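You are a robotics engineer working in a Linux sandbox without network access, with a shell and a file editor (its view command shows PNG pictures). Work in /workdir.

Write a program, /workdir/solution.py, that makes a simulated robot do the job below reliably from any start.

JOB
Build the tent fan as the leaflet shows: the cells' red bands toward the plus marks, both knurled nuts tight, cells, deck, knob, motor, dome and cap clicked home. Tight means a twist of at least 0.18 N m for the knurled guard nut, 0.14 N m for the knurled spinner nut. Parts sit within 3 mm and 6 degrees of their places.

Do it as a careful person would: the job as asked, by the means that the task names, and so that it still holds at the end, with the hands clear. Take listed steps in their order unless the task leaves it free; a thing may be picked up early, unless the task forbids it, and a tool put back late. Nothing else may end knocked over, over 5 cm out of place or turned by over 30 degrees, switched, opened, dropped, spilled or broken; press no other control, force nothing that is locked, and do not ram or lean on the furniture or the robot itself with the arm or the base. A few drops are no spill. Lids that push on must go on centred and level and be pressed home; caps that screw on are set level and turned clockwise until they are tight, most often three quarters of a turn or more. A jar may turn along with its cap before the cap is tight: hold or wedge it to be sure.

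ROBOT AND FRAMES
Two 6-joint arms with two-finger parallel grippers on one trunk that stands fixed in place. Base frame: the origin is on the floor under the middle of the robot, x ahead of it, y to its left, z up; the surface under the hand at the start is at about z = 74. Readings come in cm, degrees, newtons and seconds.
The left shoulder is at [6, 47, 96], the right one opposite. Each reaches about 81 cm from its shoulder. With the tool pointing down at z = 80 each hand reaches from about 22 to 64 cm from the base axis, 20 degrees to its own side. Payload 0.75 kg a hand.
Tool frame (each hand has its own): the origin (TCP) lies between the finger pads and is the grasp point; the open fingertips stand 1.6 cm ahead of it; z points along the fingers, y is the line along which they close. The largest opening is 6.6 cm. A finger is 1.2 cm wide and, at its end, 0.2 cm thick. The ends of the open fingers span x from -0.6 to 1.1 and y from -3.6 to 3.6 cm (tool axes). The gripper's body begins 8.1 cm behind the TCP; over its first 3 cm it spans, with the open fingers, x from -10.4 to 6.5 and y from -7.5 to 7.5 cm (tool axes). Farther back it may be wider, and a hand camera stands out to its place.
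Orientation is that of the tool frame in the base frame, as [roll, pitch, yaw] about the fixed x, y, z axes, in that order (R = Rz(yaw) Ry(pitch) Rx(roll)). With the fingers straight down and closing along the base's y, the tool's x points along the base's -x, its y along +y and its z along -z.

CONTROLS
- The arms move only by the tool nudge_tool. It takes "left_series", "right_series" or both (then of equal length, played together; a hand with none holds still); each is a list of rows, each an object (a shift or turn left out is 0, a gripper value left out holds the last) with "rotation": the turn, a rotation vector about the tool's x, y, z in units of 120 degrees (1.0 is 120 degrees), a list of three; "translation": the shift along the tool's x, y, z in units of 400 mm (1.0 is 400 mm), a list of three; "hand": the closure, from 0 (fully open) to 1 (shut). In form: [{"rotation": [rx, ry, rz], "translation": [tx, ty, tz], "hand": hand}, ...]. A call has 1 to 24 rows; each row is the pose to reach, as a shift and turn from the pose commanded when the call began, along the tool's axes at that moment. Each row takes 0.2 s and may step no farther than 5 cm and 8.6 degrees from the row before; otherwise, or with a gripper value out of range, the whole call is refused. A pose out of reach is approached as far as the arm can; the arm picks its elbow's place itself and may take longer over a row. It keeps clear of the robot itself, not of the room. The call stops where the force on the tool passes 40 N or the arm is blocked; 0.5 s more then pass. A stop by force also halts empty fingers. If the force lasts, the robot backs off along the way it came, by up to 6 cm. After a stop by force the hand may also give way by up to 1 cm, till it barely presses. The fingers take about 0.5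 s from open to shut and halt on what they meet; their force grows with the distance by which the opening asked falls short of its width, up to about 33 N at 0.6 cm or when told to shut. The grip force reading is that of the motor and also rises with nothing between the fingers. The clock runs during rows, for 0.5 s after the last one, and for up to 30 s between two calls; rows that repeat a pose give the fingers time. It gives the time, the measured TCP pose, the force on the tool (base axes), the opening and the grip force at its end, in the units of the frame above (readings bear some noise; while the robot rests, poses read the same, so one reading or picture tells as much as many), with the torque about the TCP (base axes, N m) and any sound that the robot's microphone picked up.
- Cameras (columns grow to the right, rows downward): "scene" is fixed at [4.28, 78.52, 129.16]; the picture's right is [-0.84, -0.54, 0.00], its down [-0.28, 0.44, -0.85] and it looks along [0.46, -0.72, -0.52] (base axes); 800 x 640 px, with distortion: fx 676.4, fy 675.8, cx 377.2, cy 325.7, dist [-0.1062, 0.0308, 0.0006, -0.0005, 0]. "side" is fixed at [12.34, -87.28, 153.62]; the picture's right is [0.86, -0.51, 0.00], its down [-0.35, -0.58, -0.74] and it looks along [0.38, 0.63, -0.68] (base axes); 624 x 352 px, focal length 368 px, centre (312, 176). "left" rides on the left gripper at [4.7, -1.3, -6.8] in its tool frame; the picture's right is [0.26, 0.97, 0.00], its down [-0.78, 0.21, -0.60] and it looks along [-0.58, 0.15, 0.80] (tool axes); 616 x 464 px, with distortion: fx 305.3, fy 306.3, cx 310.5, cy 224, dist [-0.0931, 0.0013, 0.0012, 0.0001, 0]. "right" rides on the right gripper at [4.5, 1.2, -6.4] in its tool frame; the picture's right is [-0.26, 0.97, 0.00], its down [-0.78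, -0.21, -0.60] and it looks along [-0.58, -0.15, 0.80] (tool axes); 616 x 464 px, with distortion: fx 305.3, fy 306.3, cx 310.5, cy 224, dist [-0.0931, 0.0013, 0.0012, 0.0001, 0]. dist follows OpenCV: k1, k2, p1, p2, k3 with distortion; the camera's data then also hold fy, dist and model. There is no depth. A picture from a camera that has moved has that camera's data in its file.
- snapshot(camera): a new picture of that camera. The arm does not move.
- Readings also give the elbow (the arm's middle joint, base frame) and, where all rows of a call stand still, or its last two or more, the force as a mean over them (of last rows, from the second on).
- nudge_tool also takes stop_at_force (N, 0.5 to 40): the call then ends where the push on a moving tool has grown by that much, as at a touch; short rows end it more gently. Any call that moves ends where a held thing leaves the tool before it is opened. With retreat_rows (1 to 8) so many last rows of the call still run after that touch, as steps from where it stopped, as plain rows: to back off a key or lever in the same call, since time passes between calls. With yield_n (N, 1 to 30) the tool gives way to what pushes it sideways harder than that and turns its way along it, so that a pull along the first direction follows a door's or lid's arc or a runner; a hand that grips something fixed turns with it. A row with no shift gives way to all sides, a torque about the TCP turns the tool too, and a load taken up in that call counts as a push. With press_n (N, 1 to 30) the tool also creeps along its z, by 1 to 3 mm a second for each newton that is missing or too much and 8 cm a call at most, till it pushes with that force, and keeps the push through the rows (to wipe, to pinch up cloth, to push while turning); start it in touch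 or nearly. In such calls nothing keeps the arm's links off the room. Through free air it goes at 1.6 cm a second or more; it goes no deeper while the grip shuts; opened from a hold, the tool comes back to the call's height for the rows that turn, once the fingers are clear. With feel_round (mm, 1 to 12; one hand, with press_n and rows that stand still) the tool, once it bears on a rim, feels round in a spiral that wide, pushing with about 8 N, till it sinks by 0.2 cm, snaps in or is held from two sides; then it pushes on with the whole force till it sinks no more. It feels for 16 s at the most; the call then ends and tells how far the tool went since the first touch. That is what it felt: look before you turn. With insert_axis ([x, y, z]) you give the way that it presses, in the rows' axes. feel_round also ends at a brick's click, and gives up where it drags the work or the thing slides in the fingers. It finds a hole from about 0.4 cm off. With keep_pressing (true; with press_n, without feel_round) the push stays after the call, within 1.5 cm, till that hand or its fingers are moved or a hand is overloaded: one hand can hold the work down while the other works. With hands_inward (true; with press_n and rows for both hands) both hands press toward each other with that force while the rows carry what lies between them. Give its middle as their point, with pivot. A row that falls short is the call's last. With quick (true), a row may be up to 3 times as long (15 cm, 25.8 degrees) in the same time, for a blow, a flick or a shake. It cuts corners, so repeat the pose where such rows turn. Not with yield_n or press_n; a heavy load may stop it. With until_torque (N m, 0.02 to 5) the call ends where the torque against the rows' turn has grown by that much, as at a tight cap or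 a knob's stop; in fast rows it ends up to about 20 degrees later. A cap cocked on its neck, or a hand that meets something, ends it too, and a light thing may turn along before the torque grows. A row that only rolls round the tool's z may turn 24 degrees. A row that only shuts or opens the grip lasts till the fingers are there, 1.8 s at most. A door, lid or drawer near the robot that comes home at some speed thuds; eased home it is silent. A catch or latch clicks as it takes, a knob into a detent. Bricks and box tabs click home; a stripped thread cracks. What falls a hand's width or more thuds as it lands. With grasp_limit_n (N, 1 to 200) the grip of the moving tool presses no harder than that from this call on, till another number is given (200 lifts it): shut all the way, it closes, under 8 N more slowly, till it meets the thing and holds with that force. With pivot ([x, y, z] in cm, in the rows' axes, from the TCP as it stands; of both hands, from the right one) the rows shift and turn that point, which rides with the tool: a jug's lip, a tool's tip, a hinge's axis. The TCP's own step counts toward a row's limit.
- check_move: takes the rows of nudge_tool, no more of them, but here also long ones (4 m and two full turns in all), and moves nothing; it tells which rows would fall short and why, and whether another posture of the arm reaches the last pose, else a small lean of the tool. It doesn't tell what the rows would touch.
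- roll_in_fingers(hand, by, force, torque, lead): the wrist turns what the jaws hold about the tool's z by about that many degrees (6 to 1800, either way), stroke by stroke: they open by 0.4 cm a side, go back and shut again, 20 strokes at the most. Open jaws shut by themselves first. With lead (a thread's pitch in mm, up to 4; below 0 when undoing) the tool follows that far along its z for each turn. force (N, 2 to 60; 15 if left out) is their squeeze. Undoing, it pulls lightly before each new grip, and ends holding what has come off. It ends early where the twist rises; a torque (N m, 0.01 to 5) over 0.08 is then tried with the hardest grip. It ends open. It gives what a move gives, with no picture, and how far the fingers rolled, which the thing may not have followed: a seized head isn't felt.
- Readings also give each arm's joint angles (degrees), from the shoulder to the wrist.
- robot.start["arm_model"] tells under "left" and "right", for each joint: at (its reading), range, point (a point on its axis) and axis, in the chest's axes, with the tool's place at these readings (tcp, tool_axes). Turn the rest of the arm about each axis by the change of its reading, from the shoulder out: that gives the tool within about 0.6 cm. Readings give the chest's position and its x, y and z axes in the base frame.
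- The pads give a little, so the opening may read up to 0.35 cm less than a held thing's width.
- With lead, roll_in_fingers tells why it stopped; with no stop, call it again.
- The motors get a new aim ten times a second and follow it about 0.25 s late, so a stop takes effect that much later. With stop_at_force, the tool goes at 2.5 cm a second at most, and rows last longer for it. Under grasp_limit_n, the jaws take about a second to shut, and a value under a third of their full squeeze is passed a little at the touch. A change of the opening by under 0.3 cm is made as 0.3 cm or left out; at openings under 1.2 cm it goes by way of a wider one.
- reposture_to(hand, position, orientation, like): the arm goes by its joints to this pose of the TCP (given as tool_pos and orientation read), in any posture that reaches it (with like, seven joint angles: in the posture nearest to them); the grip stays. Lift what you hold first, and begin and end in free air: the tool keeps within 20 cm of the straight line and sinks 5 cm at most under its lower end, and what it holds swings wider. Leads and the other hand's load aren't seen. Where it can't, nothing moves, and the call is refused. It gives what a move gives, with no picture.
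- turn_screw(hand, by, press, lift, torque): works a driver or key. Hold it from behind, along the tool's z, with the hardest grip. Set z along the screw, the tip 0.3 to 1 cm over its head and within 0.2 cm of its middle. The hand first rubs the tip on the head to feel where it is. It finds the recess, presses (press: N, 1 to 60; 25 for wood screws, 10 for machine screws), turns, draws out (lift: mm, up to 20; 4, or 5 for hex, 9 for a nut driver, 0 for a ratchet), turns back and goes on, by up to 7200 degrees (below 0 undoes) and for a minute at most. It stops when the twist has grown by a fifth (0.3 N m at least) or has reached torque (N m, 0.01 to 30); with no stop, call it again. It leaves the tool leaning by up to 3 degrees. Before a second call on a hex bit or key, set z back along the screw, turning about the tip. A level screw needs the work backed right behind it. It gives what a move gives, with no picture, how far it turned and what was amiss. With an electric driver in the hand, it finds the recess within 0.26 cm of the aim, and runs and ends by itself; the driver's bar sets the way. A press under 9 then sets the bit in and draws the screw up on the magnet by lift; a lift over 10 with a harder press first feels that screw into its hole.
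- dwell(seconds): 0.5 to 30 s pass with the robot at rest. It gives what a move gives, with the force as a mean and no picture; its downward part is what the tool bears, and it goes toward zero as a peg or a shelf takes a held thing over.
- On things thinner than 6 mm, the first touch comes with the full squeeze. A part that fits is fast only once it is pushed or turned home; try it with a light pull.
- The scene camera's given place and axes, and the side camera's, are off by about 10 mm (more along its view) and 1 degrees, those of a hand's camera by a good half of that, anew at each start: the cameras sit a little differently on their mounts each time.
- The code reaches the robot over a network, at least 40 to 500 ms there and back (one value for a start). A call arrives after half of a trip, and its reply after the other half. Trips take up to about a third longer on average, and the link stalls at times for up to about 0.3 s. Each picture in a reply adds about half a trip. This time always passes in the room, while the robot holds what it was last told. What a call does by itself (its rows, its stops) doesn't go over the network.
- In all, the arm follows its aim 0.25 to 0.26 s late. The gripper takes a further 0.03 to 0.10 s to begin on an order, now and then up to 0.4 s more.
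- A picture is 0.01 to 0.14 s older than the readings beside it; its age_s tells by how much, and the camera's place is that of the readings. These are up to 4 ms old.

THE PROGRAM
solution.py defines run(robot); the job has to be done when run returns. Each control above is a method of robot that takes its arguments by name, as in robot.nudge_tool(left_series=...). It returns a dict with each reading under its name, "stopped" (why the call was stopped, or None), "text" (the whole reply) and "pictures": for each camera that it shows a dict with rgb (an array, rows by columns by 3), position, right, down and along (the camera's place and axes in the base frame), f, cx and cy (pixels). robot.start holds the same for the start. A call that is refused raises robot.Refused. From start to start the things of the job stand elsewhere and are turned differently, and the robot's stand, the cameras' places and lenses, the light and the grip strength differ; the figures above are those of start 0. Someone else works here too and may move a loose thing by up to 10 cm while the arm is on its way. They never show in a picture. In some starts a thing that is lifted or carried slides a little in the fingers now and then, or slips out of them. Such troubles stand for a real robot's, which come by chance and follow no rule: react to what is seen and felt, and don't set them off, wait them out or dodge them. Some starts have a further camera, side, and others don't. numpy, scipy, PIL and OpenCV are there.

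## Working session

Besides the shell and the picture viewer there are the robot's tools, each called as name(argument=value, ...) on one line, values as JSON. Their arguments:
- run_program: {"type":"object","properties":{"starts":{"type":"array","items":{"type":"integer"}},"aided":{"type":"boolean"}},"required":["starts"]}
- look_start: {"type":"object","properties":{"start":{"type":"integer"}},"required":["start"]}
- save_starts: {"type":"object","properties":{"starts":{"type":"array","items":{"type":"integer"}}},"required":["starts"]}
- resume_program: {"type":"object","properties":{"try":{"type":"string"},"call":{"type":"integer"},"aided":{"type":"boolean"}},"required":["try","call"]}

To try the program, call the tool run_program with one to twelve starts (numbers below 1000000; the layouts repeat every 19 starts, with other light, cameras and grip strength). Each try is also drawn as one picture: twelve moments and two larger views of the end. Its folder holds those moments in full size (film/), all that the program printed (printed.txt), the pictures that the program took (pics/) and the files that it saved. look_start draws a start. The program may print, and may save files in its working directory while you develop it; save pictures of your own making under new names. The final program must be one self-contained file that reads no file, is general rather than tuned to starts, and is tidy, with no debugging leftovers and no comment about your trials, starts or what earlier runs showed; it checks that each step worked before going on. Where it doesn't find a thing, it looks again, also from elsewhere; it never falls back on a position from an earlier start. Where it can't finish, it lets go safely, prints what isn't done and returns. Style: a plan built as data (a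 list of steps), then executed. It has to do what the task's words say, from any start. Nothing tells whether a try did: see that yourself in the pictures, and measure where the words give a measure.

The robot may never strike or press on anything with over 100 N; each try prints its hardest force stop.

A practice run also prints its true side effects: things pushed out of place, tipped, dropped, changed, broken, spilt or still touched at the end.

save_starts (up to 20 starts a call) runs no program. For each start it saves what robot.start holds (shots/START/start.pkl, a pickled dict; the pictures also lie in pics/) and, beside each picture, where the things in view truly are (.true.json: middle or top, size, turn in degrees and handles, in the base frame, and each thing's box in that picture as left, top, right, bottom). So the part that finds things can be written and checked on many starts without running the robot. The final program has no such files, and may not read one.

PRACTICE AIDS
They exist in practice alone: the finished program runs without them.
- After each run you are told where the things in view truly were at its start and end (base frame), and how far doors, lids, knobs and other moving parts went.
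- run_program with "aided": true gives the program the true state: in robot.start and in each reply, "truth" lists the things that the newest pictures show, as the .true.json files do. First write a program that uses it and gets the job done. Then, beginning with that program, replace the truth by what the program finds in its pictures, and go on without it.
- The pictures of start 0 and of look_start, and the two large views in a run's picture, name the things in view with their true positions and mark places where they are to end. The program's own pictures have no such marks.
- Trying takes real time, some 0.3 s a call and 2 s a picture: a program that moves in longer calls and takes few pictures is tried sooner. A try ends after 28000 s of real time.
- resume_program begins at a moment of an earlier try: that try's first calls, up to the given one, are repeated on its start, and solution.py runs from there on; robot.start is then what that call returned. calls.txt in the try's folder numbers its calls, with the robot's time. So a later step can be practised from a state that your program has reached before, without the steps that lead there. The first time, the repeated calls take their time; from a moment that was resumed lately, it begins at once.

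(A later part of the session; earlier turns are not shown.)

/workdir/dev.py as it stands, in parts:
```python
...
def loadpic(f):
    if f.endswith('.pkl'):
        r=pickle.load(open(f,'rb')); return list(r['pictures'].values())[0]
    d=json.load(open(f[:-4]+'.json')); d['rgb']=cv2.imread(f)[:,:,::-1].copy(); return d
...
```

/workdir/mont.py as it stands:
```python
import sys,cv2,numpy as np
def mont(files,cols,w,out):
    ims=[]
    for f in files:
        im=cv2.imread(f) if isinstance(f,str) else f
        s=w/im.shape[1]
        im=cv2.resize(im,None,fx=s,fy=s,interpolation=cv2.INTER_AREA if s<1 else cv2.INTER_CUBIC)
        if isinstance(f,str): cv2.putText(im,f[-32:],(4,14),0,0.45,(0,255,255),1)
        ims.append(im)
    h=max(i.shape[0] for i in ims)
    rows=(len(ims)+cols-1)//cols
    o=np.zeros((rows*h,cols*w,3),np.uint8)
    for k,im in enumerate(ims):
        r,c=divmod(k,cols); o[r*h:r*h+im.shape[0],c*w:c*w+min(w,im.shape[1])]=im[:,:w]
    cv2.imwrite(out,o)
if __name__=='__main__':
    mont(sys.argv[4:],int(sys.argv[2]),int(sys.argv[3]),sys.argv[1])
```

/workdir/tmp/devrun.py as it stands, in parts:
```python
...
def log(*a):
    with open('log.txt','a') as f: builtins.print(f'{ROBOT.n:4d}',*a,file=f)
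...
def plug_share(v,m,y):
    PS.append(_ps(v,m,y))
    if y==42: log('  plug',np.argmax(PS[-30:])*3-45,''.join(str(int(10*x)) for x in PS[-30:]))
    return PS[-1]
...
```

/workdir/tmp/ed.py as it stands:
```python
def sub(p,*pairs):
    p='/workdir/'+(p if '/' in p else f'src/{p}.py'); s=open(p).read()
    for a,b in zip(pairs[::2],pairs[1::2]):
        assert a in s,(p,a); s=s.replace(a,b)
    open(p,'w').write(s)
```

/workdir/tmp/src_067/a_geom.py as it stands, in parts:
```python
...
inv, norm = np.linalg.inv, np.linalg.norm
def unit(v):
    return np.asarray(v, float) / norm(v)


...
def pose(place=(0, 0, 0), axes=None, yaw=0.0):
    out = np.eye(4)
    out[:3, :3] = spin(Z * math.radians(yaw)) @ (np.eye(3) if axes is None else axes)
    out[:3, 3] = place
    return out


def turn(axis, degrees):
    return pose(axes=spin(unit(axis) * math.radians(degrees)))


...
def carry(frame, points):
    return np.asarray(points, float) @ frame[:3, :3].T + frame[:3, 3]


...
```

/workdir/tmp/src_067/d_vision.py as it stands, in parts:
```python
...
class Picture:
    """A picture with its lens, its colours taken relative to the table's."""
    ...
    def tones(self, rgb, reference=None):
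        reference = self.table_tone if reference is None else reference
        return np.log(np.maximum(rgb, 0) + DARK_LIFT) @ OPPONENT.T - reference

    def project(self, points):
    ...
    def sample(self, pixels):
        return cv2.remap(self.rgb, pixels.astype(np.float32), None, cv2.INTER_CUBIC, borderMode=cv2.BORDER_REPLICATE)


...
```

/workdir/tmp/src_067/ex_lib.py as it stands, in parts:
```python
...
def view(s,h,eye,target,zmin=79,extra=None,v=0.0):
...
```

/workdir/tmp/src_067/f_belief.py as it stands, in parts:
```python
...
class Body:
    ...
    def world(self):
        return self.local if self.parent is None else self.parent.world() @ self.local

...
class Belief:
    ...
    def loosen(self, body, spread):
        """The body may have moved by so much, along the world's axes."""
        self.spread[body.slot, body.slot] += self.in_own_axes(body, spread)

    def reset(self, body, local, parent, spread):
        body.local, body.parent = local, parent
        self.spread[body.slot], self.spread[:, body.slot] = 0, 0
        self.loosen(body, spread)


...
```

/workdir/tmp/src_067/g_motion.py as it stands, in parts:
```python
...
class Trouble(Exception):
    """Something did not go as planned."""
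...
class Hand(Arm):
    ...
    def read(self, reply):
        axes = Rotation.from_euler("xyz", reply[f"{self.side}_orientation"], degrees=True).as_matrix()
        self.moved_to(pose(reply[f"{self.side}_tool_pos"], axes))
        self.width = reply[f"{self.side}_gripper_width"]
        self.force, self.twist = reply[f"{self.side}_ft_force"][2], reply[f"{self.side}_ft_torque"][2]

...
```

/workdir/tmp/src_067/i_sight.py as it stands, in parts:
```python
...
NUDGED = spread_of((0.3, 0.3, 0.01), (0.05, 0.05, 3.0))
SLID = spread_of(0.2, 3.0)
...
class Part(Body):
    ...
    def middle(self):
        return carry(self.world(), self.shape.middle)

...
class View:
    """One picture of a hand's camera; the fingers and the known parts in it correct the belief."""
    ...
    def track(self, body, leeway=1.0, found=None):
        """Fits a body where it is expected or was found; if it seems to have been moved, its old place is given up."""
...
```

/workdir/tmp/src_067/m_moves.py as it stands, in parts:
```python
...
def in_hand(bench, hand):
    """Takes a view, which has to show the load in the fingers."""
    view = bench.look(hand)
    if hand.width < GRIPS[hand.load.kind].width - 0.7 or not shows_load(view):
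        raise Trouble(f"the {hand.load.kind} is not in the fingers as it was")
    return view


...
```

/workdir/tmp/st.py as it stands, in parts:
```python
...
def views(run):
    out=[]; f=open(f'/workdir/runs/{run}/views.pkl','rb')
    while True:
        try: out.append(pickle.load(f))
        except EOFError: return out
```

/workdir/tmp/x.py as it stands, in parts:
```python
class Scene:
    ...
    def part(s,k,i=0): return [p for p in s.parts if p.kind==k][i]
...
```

View /workdir/tmp/m.png

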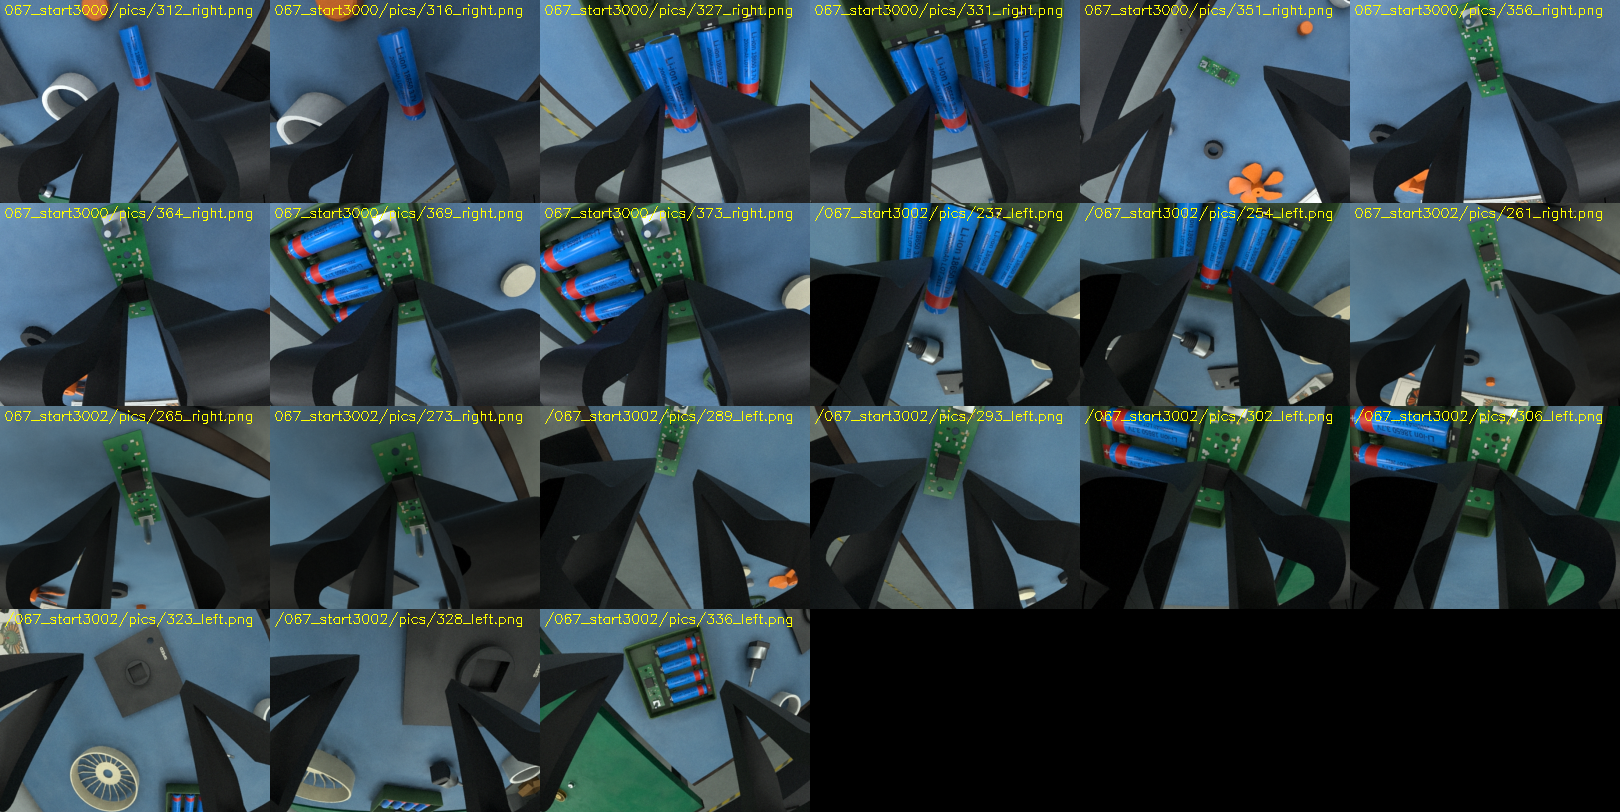

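```bash
cd /workdir && cat tmp/ed.py && cat tmp/devrun.py && sed -n 80,100p src/f_belief.py && cat > tmp/e907.py <<'EOF'
from ed import sub
sub('c_parts','''PLUG = 1.29
''','''BAND = 2.15
PLUG = 1.29
''','(0.9, 1.65), (0.9, 2.65)','(0.9, BAND - 0.5), (0.9, BAND + 0.5)')
sub('i_sight','''    def search(self, kinds):
''','''    def redness(self, cell, along):
        """How much more red than blue a cell is at this distance from its middle."""
        frame = inv(self.hand.camera.world()) @ cell.world()
        nearest = 0.9 * unit(inv(frame)[:3, 3] * (1, 1, 0)) + along * Z
        points = carry(frame, [[carry(turn(Z, yaw), nearest) for yaw in range(-40, 41, 10)]])
        return np.median(self.picture.tones(self.picture.sample(self.picture.project(points)))[..., 1])

    def search(self, kinds):
''')
sub('m_moves','''def pick(bench, hand, part, tool):
''','''def check_turn(bench, view, part):
    """Sees from close by what a part's outline does not tell: the turn of a motor's plug, the red end of a cell."""
    if part.kind == "motor":
        part.local = part.local @ turn(Z, max(range(-45, 45, 3), key=lambda yaw: view.plug_share(part, yaw)))
        bench.belief.loosen(part, SLID)
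        view.track(part)
    elif part.kind == "cell" and view.redness(part, -BAND) > view.redness(part, BAND) + 0.4:
        bench.belief.reset(part, part.local @ turn(X, 180), view.hand, SLID)
        raise Trouble("the cell's red band is at its other end")


def pick(bench, hand, part, tool):
''','''    view = in_hand(bench, hand)
    if part.kind == "motor":
        part.local = part.local @ turn(Z, max(range(-45, 45, 3), key=lambda yaw: view.plug_share(part, yaw)))
        bench.belief.loosen(part, SLID)
        view.track(part)


def withdraw''','''    check_turn(bench, in_hand(bench, hand), part)


def withdraw''')
EOF
(cd tmp && ../py e907.py); diff -r src tmp/src_067 | head -70
```

```text
def sub(p,*pairs):
    p='/workdir/'+(p if '/' in p else f'src/{p}.py'); s=open(p).read()
    for a,b in zip(pairs[::2],pairs[1::2]):
        assert a in s,(p,a); s=s.replace(a,b)
    open(p,'w').write(s)


# ---- dev wrapper: logging, overlays, checkpoints
import traceback, builtins
ROBOT=None; TROUBLES=[]; T0=time.time()
def log(*a):
    with open('log.txt','a') as f: builtins.print(f'{ROBOT.n:4d}',*a,file=f)
_read=Hand.read
def read(h,reply):
    _read(h,reply)
    if ROBOT and hasattr(h,'aim'):
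        for l_ in re.findall(r'.*out of reach.*',reply['text']): log('  SHORT',l_[:230])
        with open('detail.txt','a') as f: builtins.print(ROBOT.n,'%.1f'%reply['t'],h.side[0],'tips',carry(h.local,TIPS),'q',h.q,'F',reply[h.side+'_ft_force'],'T',reply[h.side+'_ft_torque'],'w',h.width,file=f)
Hand.read=read
np.set_printoptions(linewidth=300)
def small_overlay(v,n):
    pic=v.picture; im=cv2.resize((255*(pic.rgb[:,:,::-1]/255)**0.7).astype(np.uint8),None,fx=2,fy=2,interpolation=cv2.INTER_CUBIC); back=inv(v.hand.camera.world())
    for b in [v.hand.fingers]+[p for p in v.parts if p.known]:
        fr=back@b.world(); s=b.shape; sh=s.facing(fr); a,c,one,other=s.edges.T; e=(sh[one]!=sh[other])|(sh[one]&s.sharp); P=carry(fr,s.points)
        if P[:,2].min()<1 or angle(P.mean(0),Z)>65: continue
        px=((pic.project(P)+0.5)*32-8).astype(int); f=v.fits.get(b); col=(255,200,0) if f is None else (0,255,0) if f.share>GOOD_FIT else (0,0,255)
        for i,j in zip(a[e],c[e]):
            m=1+int(norm(px[i]-px[j])/16/14)
            for q in pic.project(P[i]+np.arange(m)[:,None]/m*(P[j]-P[i])): cv2.circle(im,tuple(((q+0.5)*32-8).astype(int)),14,col,-1,cv2.LINE_AA,4)
    cv2.putText(im,str(n),(5,25),0,0.9,(0,255,255),2); cv2.imwrite(f'ov_{n:04d}.jpg',im,[cv2.IMWRITE_JPEG_QUALITY,80])
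def truth_errors(v):
    out=[]
    for t in (ROBOT.last.get('truth') or []):
        k=NAMES.get(t['name']); c=[p for p in v.parts if p.kind==k and p.known and p in v.fits]
        if not c: continue
        d=min((p.middle()-t['centre'] for p in c),key=norm)
        if norm(d)>1.3 and (k!='cell' or norm(d)<3): out.append(f'{k}!{norm(d):.1f}')
    return ' '.join(out)
_look=Bench.look
def look(s,hand,kinds=()):
    v=_look(s,hand,kinds); small_overlay(v,ROBOT.n); back=inv(hand.camera.world())
    with open('views.pkl','ab') as f: pickle.dump(dict(n=ROBOT.n,side=hand.side,told=v.picture.told,tone=v.picture.table_tone,cam=hand.camera.world(),width=hand.width,tool=back@hand.local,parts=[(p.kind,back@p.world(),v.fits[p].share if p in v.fits else None,'held' if p is hand.load else 'seat' if p.seat else '') for p in v.parts if p.known]),f)
    log('   see',hand.side[0],' '.join(f"{getattr(b,'kind','fin')[:4]}{'*' if b is hand.load else ''}:{f.share:.2f}/{f.count}" for b,f in v.fits.items() if b is hand.load or b is hand.fingers or b.seat or b.kind in('base',*kinds) or f.count>10 and f.share<0.6),truth_errors(v)); return v
Bench.look=look
def traced(name,tell,owner=None):
    f=getattr(owner,name) if owner else globals()[name]
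    def g(*a,**k):
        r=f(*a,**k); log(' ',name,tell(r,*a,**k)); return r
    setattr(owner,name,g) if owner else globals().__setitem__(name,g)
def before(name,tell):
    f=globals()[name]
    def g(*a,**k): log(name,tell(*a,**k)); return f(*a,**k)
    globals()[name]=g
before('pick',lambda b,h,p,t:f'{p.kind} {h.side} at {p.middle()} tilt {angle(t[:3,2],-Z):.0f} q {h.joints_for(t).round()}')
before('put',lambda b,h,f:f'{h.load.kind} at {f[:3,3]} w {h.width}')
before('find',lambda b,p:p.kind+(' MISSED' if p.missed else ''))
before('recover',lambda b:'')
before('peek',lambda b,v:'')
before('press_on',lambda b,p:p.kind)
traced('choose_site',lambda r,b:f'{b.builder.side} {b.site}')
traced('find_camera',lambda r,h:f'{h.side} {pose_step(inv(h.mount)@h.camera.local)[:3]}')
traced('survey',lambda r,b:'; '.join(f'{p.kind} {p.middle()[:2].round(1)}' for p in b.parts))
def state(r,s,*a): return f'{r} off {s.offset()} tilt {angle((inv(s.bench.base.world())@s.part.world())[:3,2],s.frame[:3,2]):.1f} F {s.hand.force} w {s.hand.width} open {s.bench.open_catches()}'
for n_ in ('hover','line_up','ease','sink','press'): traced(n_,state,Fitting)
traced('push',lambda r,h,t,f=0:f'{f} z {h.local[2,3]:.2f} lag {h.local[2,3]-t[2,3]:.2f} F {h.force} {r or ""}',Hand)
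traced('roll',lambda r,h,d,*a,**k:f'{d} q6 {h.q[5]:.0f} T {h.twist} F {h.force} w {h.width} {r or ""}',Hand)
traced('descend',lambda r,h,d:f'{d:.2f} z {h.local[2,3]:.2f} F {h.force}',Hand)
traced('land',lambda r,h,t:f'short {h.local[2,3]-t[2,3]:.2f} F {h.force}',Hand)
_ps=View.plug_share; PS=[]
def plug_share(v,m,y):
    PS.append(_ps(v,m,y))
    if y==42: log('  plug',np.argmax(PS[-30:])*3-45,''.join(str(int(10*x)) for x in PS[-30:]))
    return PS[-1]
View.plug_share=plug_share
traced('shut',lambda r,h,f:f'{f} w {h.width}',Hand)
traced('come_over',lambda r,b,z,roll,pt=TIPS:f'{carry(inv(b.base.world())@b.builder.local,pt)-z} q6 {b.builder.q[5]:.0f}')
_settle=settle
def settle(b,p): log('  settle',p.kind,(p.local-home_of(b,p))[:3,3],'tilt %.1f'%angle(p.local[:3,2],home_of(b,p)[:3,2])); _settle(b,p)
_travel=travel
def travel(hand,goal,points,*a):
    try: return _travel(hand,goal,points,*a)
    except Trouble as t:
        if 'no free way' in str(t): open(f'way_{ROBOT.n:04d}.bin','wb').write(dumps((hand,goal,points)))
        raise
_attempt=attempt
def attempt(name,action):
    def act():
        try: action()
        except Trouble as t:
            log('TROUBLE',name,t); TROUBLES.append(name)
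            if len(TROUBLES)>9: print('too many troubles'); raise SystemExit
            raise
        except Exception: log('BUG',traceback.format_exc()); print('BUG',traceback.format_exc()[-300:]); raise SystemExit
    return _attempt(name,act)
_carry_out=carry_out
def carry_out(bench,step):
    i=next(k for k,s in enumerate(PLAN) if s is step); open(f'state_{ROBOT.n:04d}_{i}.bin','wb').write(dumps((bench,i))); log('=====',i,step.name,'%.0f s'%(time.time()-T0))
    return _carry_out(bench,step)
def run(robot):
    global ROBOT
    ROBOT=robot=Counted(robot,N0); bench,i=loads(base64.b64decode(STATE),robot) if STATE else (Bench(robot),0)
    for h in bench.hands: h.__dict__.setdefault('was_held_back',False)
    for p in bench.parts:
        for k_,v_ in dict(snaps_before=0,fallen=False,missed=False,last_hold=np.eye(4),failed_grasps=[],stations=[],failed_moves=0).items(): p.__dict__.setdefault(k_,v_)
        if p.seat: p.seat=next(s.arguments[0] for s in PLAN if s.arguments and s.arguments[0].kind==p.kind and np.allclose(s.arguments[0].frame,p.seat.frame))
    try: execute(bench,PLAN[i:STOP])
    except SystemExit: pass
    log('real %.0f s'%(time.time()-T0))
        self.spread[body.slot, body.slot] += self.in_own_axes(body, spread)

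    def reset(self, body, local, parent, spread):
        body.local, body.parent = local, parent
        self.spread[body.slot], self.spread[:, body.slot] = 0, 0
        self.loosen(body, spread)


class Arm(Body):
    """The tool where it truly is: the readings with offsets of the joints and the stand, and some slack."""

    SLACK = spread_of(0.05, 0.13)

    def __init__(self, belief, side):
        super().__init__(np.eye(4))
        self.belief, self.side, self.q, self.errors = belief, side, np.zeros(6), np.zeros(18)
        belief.add(self, block_diag(np.diag([0.8, 0.6, 0.5, 2.3, 1.5, 3.0]) ** 2, spread_of(0.3, 0.35), self.SLACK))
        self.camera = belief.add(Body(np.eye(4), self), spread_of(0.06, 0.3))
        self.fingers = Body(np.eye(4), self)

    def stand(self):
diff -r src/c_parts.py tmp/src_067/c_parts.py
7d6
< BAND = 2.15
27c26
<     profile = [(0.75, -3.25), (0.9, -3.1), (0.9, BAND - 0.5), (0.9, BAND + 0.5), (0.9, 3.1), (0.75, 3.25)]
---
>     profile = [(0.75, -3.25), (0.9, -3.1), (0.9, 1.65), (0.9, 2.65), (0.9, 3.1), (0.75, 3.25)]
diff -r src/i_sight.py tmp/src_067/i_sight.py
143,149d142
<     def redness(self, cell, along):
<         """How much more red than blue a cell is at this distance from its middle."""
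<         frame = inv(self.hand.camera.world()) @ cell.world()
<         nearest = 0.9 * unit(inv(frame)[:3, 3] * (1, 1, 0)) + along * Z
<         points = carry(frame, [[carry(turn(Z, yaw), nearest) for yaw in range(-40, 41, 10)]])
<         return np.median(self.picture.tones(self.picture.sample(self.picture.project(points)))[..., 1])
< 
diff -r src/m_moves.py tmp/src_067/m_moves.py
28,38d27
< def check_turn(bench, view, part):
<     """Sees from close by what a part's outline does not tell: the turn of a motor's plug, the red end of a cell."""
<     if part.kind == "motor":
<         part.local = part.local @ turn(Z, max(range(-45, 45, 3), key=lambda yaw: view.plug_share(part, yaw)))
<         bench.belief.loosen(part, SLID)
<         view.track(part)
<     elif part.kind == "cell" and view.redness(part, -BAND) > view.redness(part, BAND) + 0.4:
<         bench.belief.reset(part, part.local @ turn(X, 180), view.hand, SLID)
<         raise Trouble("the cell's red band is at its other end")
< 
< 
63c52,56
<     check_turn(bench, in_hand(bench, hand), part)
---
>     view = in_hand(bench, hand)
>     if part.kind == "motor":
>         part.local = part.local @ turn(Z, max(range(-45, 45, 3), key=lambda yaw: view.plug_share(part, yaw)))
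>         bench.belief.loosen(part, SLID)
>         view.track(part)
```

```bash
cd /workdir && ls runs/062_start2022 | grep -v '^ov_\|^state' | head; ls runs/*/views.pkl | wc -l; ls runs/062_start2022/pics | head -12; sed -n 1,40p tmp/devkit.py; grep -l views.pkl tmp/*.py
```

```text
calls.txt
film
film.png
pics
printed.txt
solution.py
84
000_left.json
000_left.png
000_right.json
000_right.png
000_scene.json
000_scene.png
000_side.json
000_side.png
002_left.json
002_left.png
004_left.json
004_left.png


# ---- dev only
import pickle, time
np.set_printoptions(precision=2, suppress=True, linewidth=170)
NAMES={'tent fan base':'base','red-banded cell':'cell','speed board':'board','motor deck':'deck','fan motor':'motor','speed knob':'knob','lamp sleeve':'sleeve','rear guard bowl':'bowl','knurled guard nut':'nut','propeller':'propeller','knurled spinner nut':'spinner','domed guard':'dome','hub cap':'cap'}
def truepose(n,t):
    c=t['centre']
    if n=='cell': return pose(c,yaw=t['yaw'])@turn(X,-90)
    if n=='motor': return pose((c[0],c[1],75.65),yaw=t['yaw'])@turn(Y,90)@pose((0,0,-4.15))
    return pose((c[0],c[1],74),yaw=t['yaw'])
def deg6(s): return s*[1,1,1,57.3,57.3,57.3]
tmp/devrun.py
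tmp/st.py
```

```bash
cd /workdir && cat tmp/st.py | head -30; ls -d runs/*/views.pkl | tail -30 | tr '\n' ' '; d=$(dirname $(ls runs/061*/views.pkl | head -1)); ls $d | grep -v '^ov_\|^state' | head; ls $d/pics | sed -n 9,14p; head -30 tmp/devkit2.py
```

```text
# load a checkpoint offline
from dev import *
use(globals()); exec(open('/workdir/tmp/devkit.py').read()); exec(open('/workdir/tmp/devkit2.py').read().split('def checkpoint')[0])
import glob
def state(run,step):
    f=glob.glob(f'/workdir/runs/{run}/state_*_{step}.bin')[0]; return loads(open(f,'rb').read(),None)[0]
def views(run):
    out=[]; f=open(f'/workdir/runs/{run}/views.pkl','rb')
    while True:
        try: out.append(pickle.load(f))
        except EOFError: return out
runs/053_start76/views.pkl runs/053_start78/views.pkl runs/053_start82/views.pkl runs/053_start85/views.pkl runs/053_start88/views.pkl runs/053_start89/views.pkl runs/054_start76/views.pkl runs/055_start76/views.pkl runs/056_start100/views.pkl runs/056_start101/views.pkl runs/056_start102/views.pkl runs/056_start103/views.pkl runs/056_start104/views.pkl runs/056_start105/views.pkl runs/056_start106/views.pkl runs/056_start110/views.pkl runs/056_start112/views.pkl runs/056_start115/views.pkl runs/056_start117/views.pkl runs/056_start76/views.pkl runs/057_start104/views.pkl runs/061_start120/views.pkl runs/061_start125/views.pkl runs/061_start128/views.pkl runs/061_start2012/views.pkl runs/061_start2031/views.pkl runs/061_start2050/views.pkl runs/063_start2017/views.pkl runs/066_start2017/views.pkl runs/066_start2024/views.pkl calls.txt
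detail.txt
film
film.png
log.txt
pics
printed.txt
solution.py
views.pkl
002_left.json
002_left.png
004_left.json
004_left.png
007_left.json
007_left.png
import io, base64, zlib
class Counted:
    def __init__(s,robot,n=0): s.robot=robot; s.start=robot.start; s.Refused=robot.Refused; s.n=n; s.truth=None
    def __getattr__(s,name):
        f=getattr(s.robot,name)
        def g(**k):
            s.n+=1; r=f(**k)
            if r.get('truth'): s.truth=r['truth']
            s.last=r
            for l in r['text'].split('\n'):
                if l.startswith(('heard','stopped')): log('     ##',name,l[:130])
            return r
        return g
class _P(pickle.Pickler):
    def persistent_id(s,o):
        if isinstance(o,Counted): return 'robot'
        if isinstance(o,type) and globals().get(o.__name__) is o: return 'class '+o.__name__
        if isinstance(o,Shape):
            for k,v in SHAPES.items():
                if v is o: return 'shape '+k
            for k,v in SPUN.items():
                if v is o: return 'spun '+k
def dumps(o):
    f=io.BytesIO(); _P(f,4).dump(o); return zlib.compress(f.getvalue())
def loads(b,robot):
    class U(pickle.Unpickler):
        def persistent_load(s,p):
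            k=p.split(); return robot if k[0]=='robot' else globals()[k[1]] if k[0]=='class' else SPUN[k[1]] if k[0]=='spun' else SHAPES[k[1]]
    return U(io.BytesIO(zlib.decompress(b))).load()
def checkpoint(robot,o,tag):
```

```bash
cd /workdir && cat > tmp/red.py <<'EOF'
import sys; sys.path[:0]=['/workdir','/workdir/tmp']
exec(open('/workdir/tmp/st.py').read())
from types import SimpleNamespace as NS
R=[]
for f in sorted(glob.glob('/workdir/runs/0[56]*/views.pkl')):
    run=f.split('/')[-2]; d=os.path.dirname(f)
    pics=sorted((p for p in glob.glob(d+'/pics/*.png') if not os.path.basename(p).startswith('000')),key=lambda p:int(os.path.basename(p).split('_')[0]))
    snaps=[int(l.split()[0]) for l in open(d+'/calls.txt') if 'snapshot' in l]
    if len(pics)!=len(snaps): continue
    by=dict(zip(snaps,pics))
    for v in views(run):
        for k,fr,sh,st in v['parts']:
            if k=='cell' and st=='held' and sh and sh>0.5 and v['n'] in by:
                pic=Picture(loadpic(by[v['n']]),v['tone'])
                V=NS(picture=pic,hand=NS(camera=NS(world=lambda:np.eye(4)))); c=NS(world=lambda:fr)
                R.append((View.redness(V,c,BAND),View.redness(V,c,-BAND),run,v['n']))
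print(len(R)); A=np.array([r[:2] for r in R]); print(np.percentile(A,[0,1,10,50,90,99,100],axis=0).T, np.percentile(A[:,0]-A[:,1],[0,1,10,50,100]))
print(sorted(R,key=lambda r:r[0]-r[1])[:5])
EOF
./py tmp/red.py
```

```text
1017
[[ 0.57  0.65  0.71  0.86  0.92  0.95  0.98]
 [-1.06 -0.91 -0.71 -0.49 -0.38 -0.32 -0.18]] [0.91 1.14 1.24 1.35 1.85]
[(np.float32(0.73273873), np.float32(-0.17736578), '051_start67', 213), (np.float32(0.76205635), np.float32(-0.20385051), '051_start67', 191), (np.float32(0.7164072), np.float32(-0.25956035), '056_start105', 242), (np.float32(0.80084217), np.float32(-0.18341708), '056_start105', 219), (np.float32(0.72534585), np.float32(-0.37220156), '053_start59', 267)]
```

```bash
cd /workdir && cat > tmp/p_flip.py <<'EOF'
_locate=locate; FLIPPED=[]
def locate(bench,part):
    _locate(bench,part)
    if part.kind=='cell' and part not in FLIPPED:
        FLIPPED.append(part); w=part.world()
        bench.belief.reset(part,pose(w[:3,3],w[:3,:3],180),None,NUDGED); log('FLIPPED belief')
EOF
./py build.py tmp/p_flip.py 7
```

```text
(no output)
```

run_program(starts=[3003,3000])

```text
start 3003: the program ran to its end; ended at 525 s after 357 calls; force stops 0; side effects: none; picture: runs/068_start3003/film.png
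truly, at the start (base frame, cm): tent fan base middle [53.0, -16.1, 75.5], turned 84.0 degrees; speed board middle [40.2, -9.1, 75.6], turned 90.0 degrees; lamp sleeve middle [41.5, 15.6, 75.4], turned 112.0 degrees; rear guard bowl middle [63.9, 32.6, 75.9], turned 29.0 degrees; propeller middle [55.1, -32.8, 75.2], turned -173.0 degrees; red-banded cell middle [33.6, 19.9, 74.9], turned -21.0 degrees; red-banded cell middle [37.9, -23.0, 74.9], turned 139.0 degrees; red-banded cell middle [63.6, -3.9, 74.9], turned 26.0 degrees; red-banded cell middle [54.8, 15.1, 74.9], turned 175.0 degrees; motor deck middle [50.8, 0.3, 74.9], turned -177.0 degrees; speed knob middle [42.2, -42.1, 74.7], turned 145.0 degrees; fan motor middle [36.4, 6.8, 75.6], turned 6.0 degrees; knurled guard nut middle [31.0, -39.2, 74.6], turned -141.0 degrees; knurled spinner nut middle [36.3, -56.5, 74.8], turned -81.0 degrees; domed guard middle [60.4, -57.2, 76.1], turned -56.0 degrees; hub cap middle [32.5, -49.1, 74.7], turned 170.0 degrees
truly, at the end (base frame, cm): tent fan base middle [44.4, -67.9, 75.5], turned 47.0 degrees; speed board middle [40.2, -9.1, 75.6], turned 90.0 degrees; lamp sleeve middle [41.5, 15.6, 75.4], turned 112.0 degrees; rear guard bowl middle [63.9, 32.6, 75.9], turned 29.0 degrees; propeller middle [55.1, -32.8, 75.2], turned -173.0 degrees; red-banded cell middle [43.9, -65.6, 75.5], turned 47.0 degrees; red-banded cell middle [40.1, -69.7, 75.5], turned 47.0 degrees; red-banded cell middle [45.8, -63.6, 75.5], turned 47.0 degrees; red-banded cell middle [42.0, -67.7, 75.5], turned 47.0 degrees; motor deck middle [50.8, 0.3, 74.9], turned -177.0 degrees; speed knob middle [42.2, -42.1, 74.7], turned 145.0 degrees; fan motor middle [36.4, 6.8, 75.6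], turned 6.0 degrees; knurled guard nut middle [31.0, -39.2, 74.6], turned -141.0 degrees; knurled spinner nut middle [36.3, -56.5, 74.8], turned -81.0 degrees; domed guard middle [60.4, -57.2, 76.1], turned -56.0 degrees; hub cap middle [32.5, -49.1, 74.7], turned 170.0 degrees
fit cell 1: the cell is not where it was
fit cell 4: the cell is not where it was
fit cell 2: the cell is not where it was
fit cell 3: the cell's red band is at its other end
The fan is built.

start 3000: the program ran to its end; ended at 652 s after 371 calls; force stops 0; side effects: none; picture: runs/068_start3000/film.png
truly, at the start (base frame, cm): tent fan base middle [46.0, -15.9, 75.5], turned -94.0 degrees; speed board middle [29.7, -21.0, 75.6], turned -173.0 degrees; lamp sleeve middle [39.3, 4.2, 75.4], turned 102.0 degrees; rear guard bowl middle [58.1, 21.3, 75.9], turned -175.0 degrees; propeller middle [52.3, -37.5, 75.2], turned -157.0 degrees; red-banded cell middle [28.9, 8.2, 74.9], turned -18.0 degrees; red-banded cell middle [30.7, -6.1, 74.9], turned 70.0 degrees; red-banded cell middle [34.3, 16.0, 74.9], turned 124.0 degrees; red-banded cell middle [32.0, 34.0, 74.9], turned 85.0 degrees; motor deck middle [53.0, 2.8, 74.9], turned 115.0 degrees; speed knob middle [37.6, -6.1, 74.7], turned 175.0 degrees; fan motor middle [50.0, 39.7, 75.6], turned -36.0 degrees; knurled guard nut middle [38.3, -35.3, 74.6], turned 93.0 degrees; knurled spinner nut middle [27.6, -37.5, 74.8], turned 4.0 degrees; domed guard middle [63.8, -60.1, 76.1], turned -118.0 degrees; hub cap middle [48.5, -50.7, 74.7], turned 105.0 degrees
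truly, at the end (base frame, cm): tent fan base middle [40.1, -67.6, 75.5], turned 163.0 degrees; speed board middle [29.7, -21.0, 75.6], turned -173.0 degrees; lamp sleeve middle [39.3, 4.2, 75.4], turned 102.0 degrees; rear guard bowl middle [58.1, 21.3, 75.9], turned -175.0 degrees; propeller middle [52.3, -37.5, 75.2], turned -157.0 degrees; red-banded cell middle [35.5, -68.2, 75.5], turned 163.0 degrees; red-banded cell middle [43.5, -70.6, 75.6], turned 163.0 degrees; red-banded cell middle [40.9, -69.8, 75.5], turned 163.0 degrees; red-banded cell middle [38.2, -69.0, 75.6], turned 163.0 degrees; motor deck middle [53.0, 2.8, 74.9], turned 115.0 degrees; speed knob middle [37.6, -6.1, 74.7], turned 175.0 degrees; fan motor middle [50.0, 39.7, 75.6], turned -36.0 degrees; knurled guard nut middle [38.3, -35.3, 74.6], turned 93.0 degrees; knurled spinner nut middle [27.6, -37.5, 74.8], turned 4.0 degrees; domed guard middle [63.8, -60.1, 76.1], turned -118.0 degrees; hub cap middle [48.5, -50.7, 74.7], turned 105.0 degrees
fit cell 1: the cell is not in the fingers as it was
fit cell 4: the cell is not where it was
fit cell 2: the cell is not where it was
fit cell 3: the cell is not in the fingers as it was
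The fan is built.
```

```bash
cd /workdir && A=$(ls runs/068_start3000/pics/*.png | sort -t/ -k4 -n | tail -3); B=$(ls runs/068_start3003/pics/*.png | sort -t/ -k4 -n | tail -3); ./py mont.py tmp/m.png 3 400 $A $B; ./py build.py final; cp solution.py tmp/solution_069.py; rm -rf tmp/src_069; cp -r src tmp/src_069; wc solution.py
```

```text
  2241  13269 109068 solution.py
```

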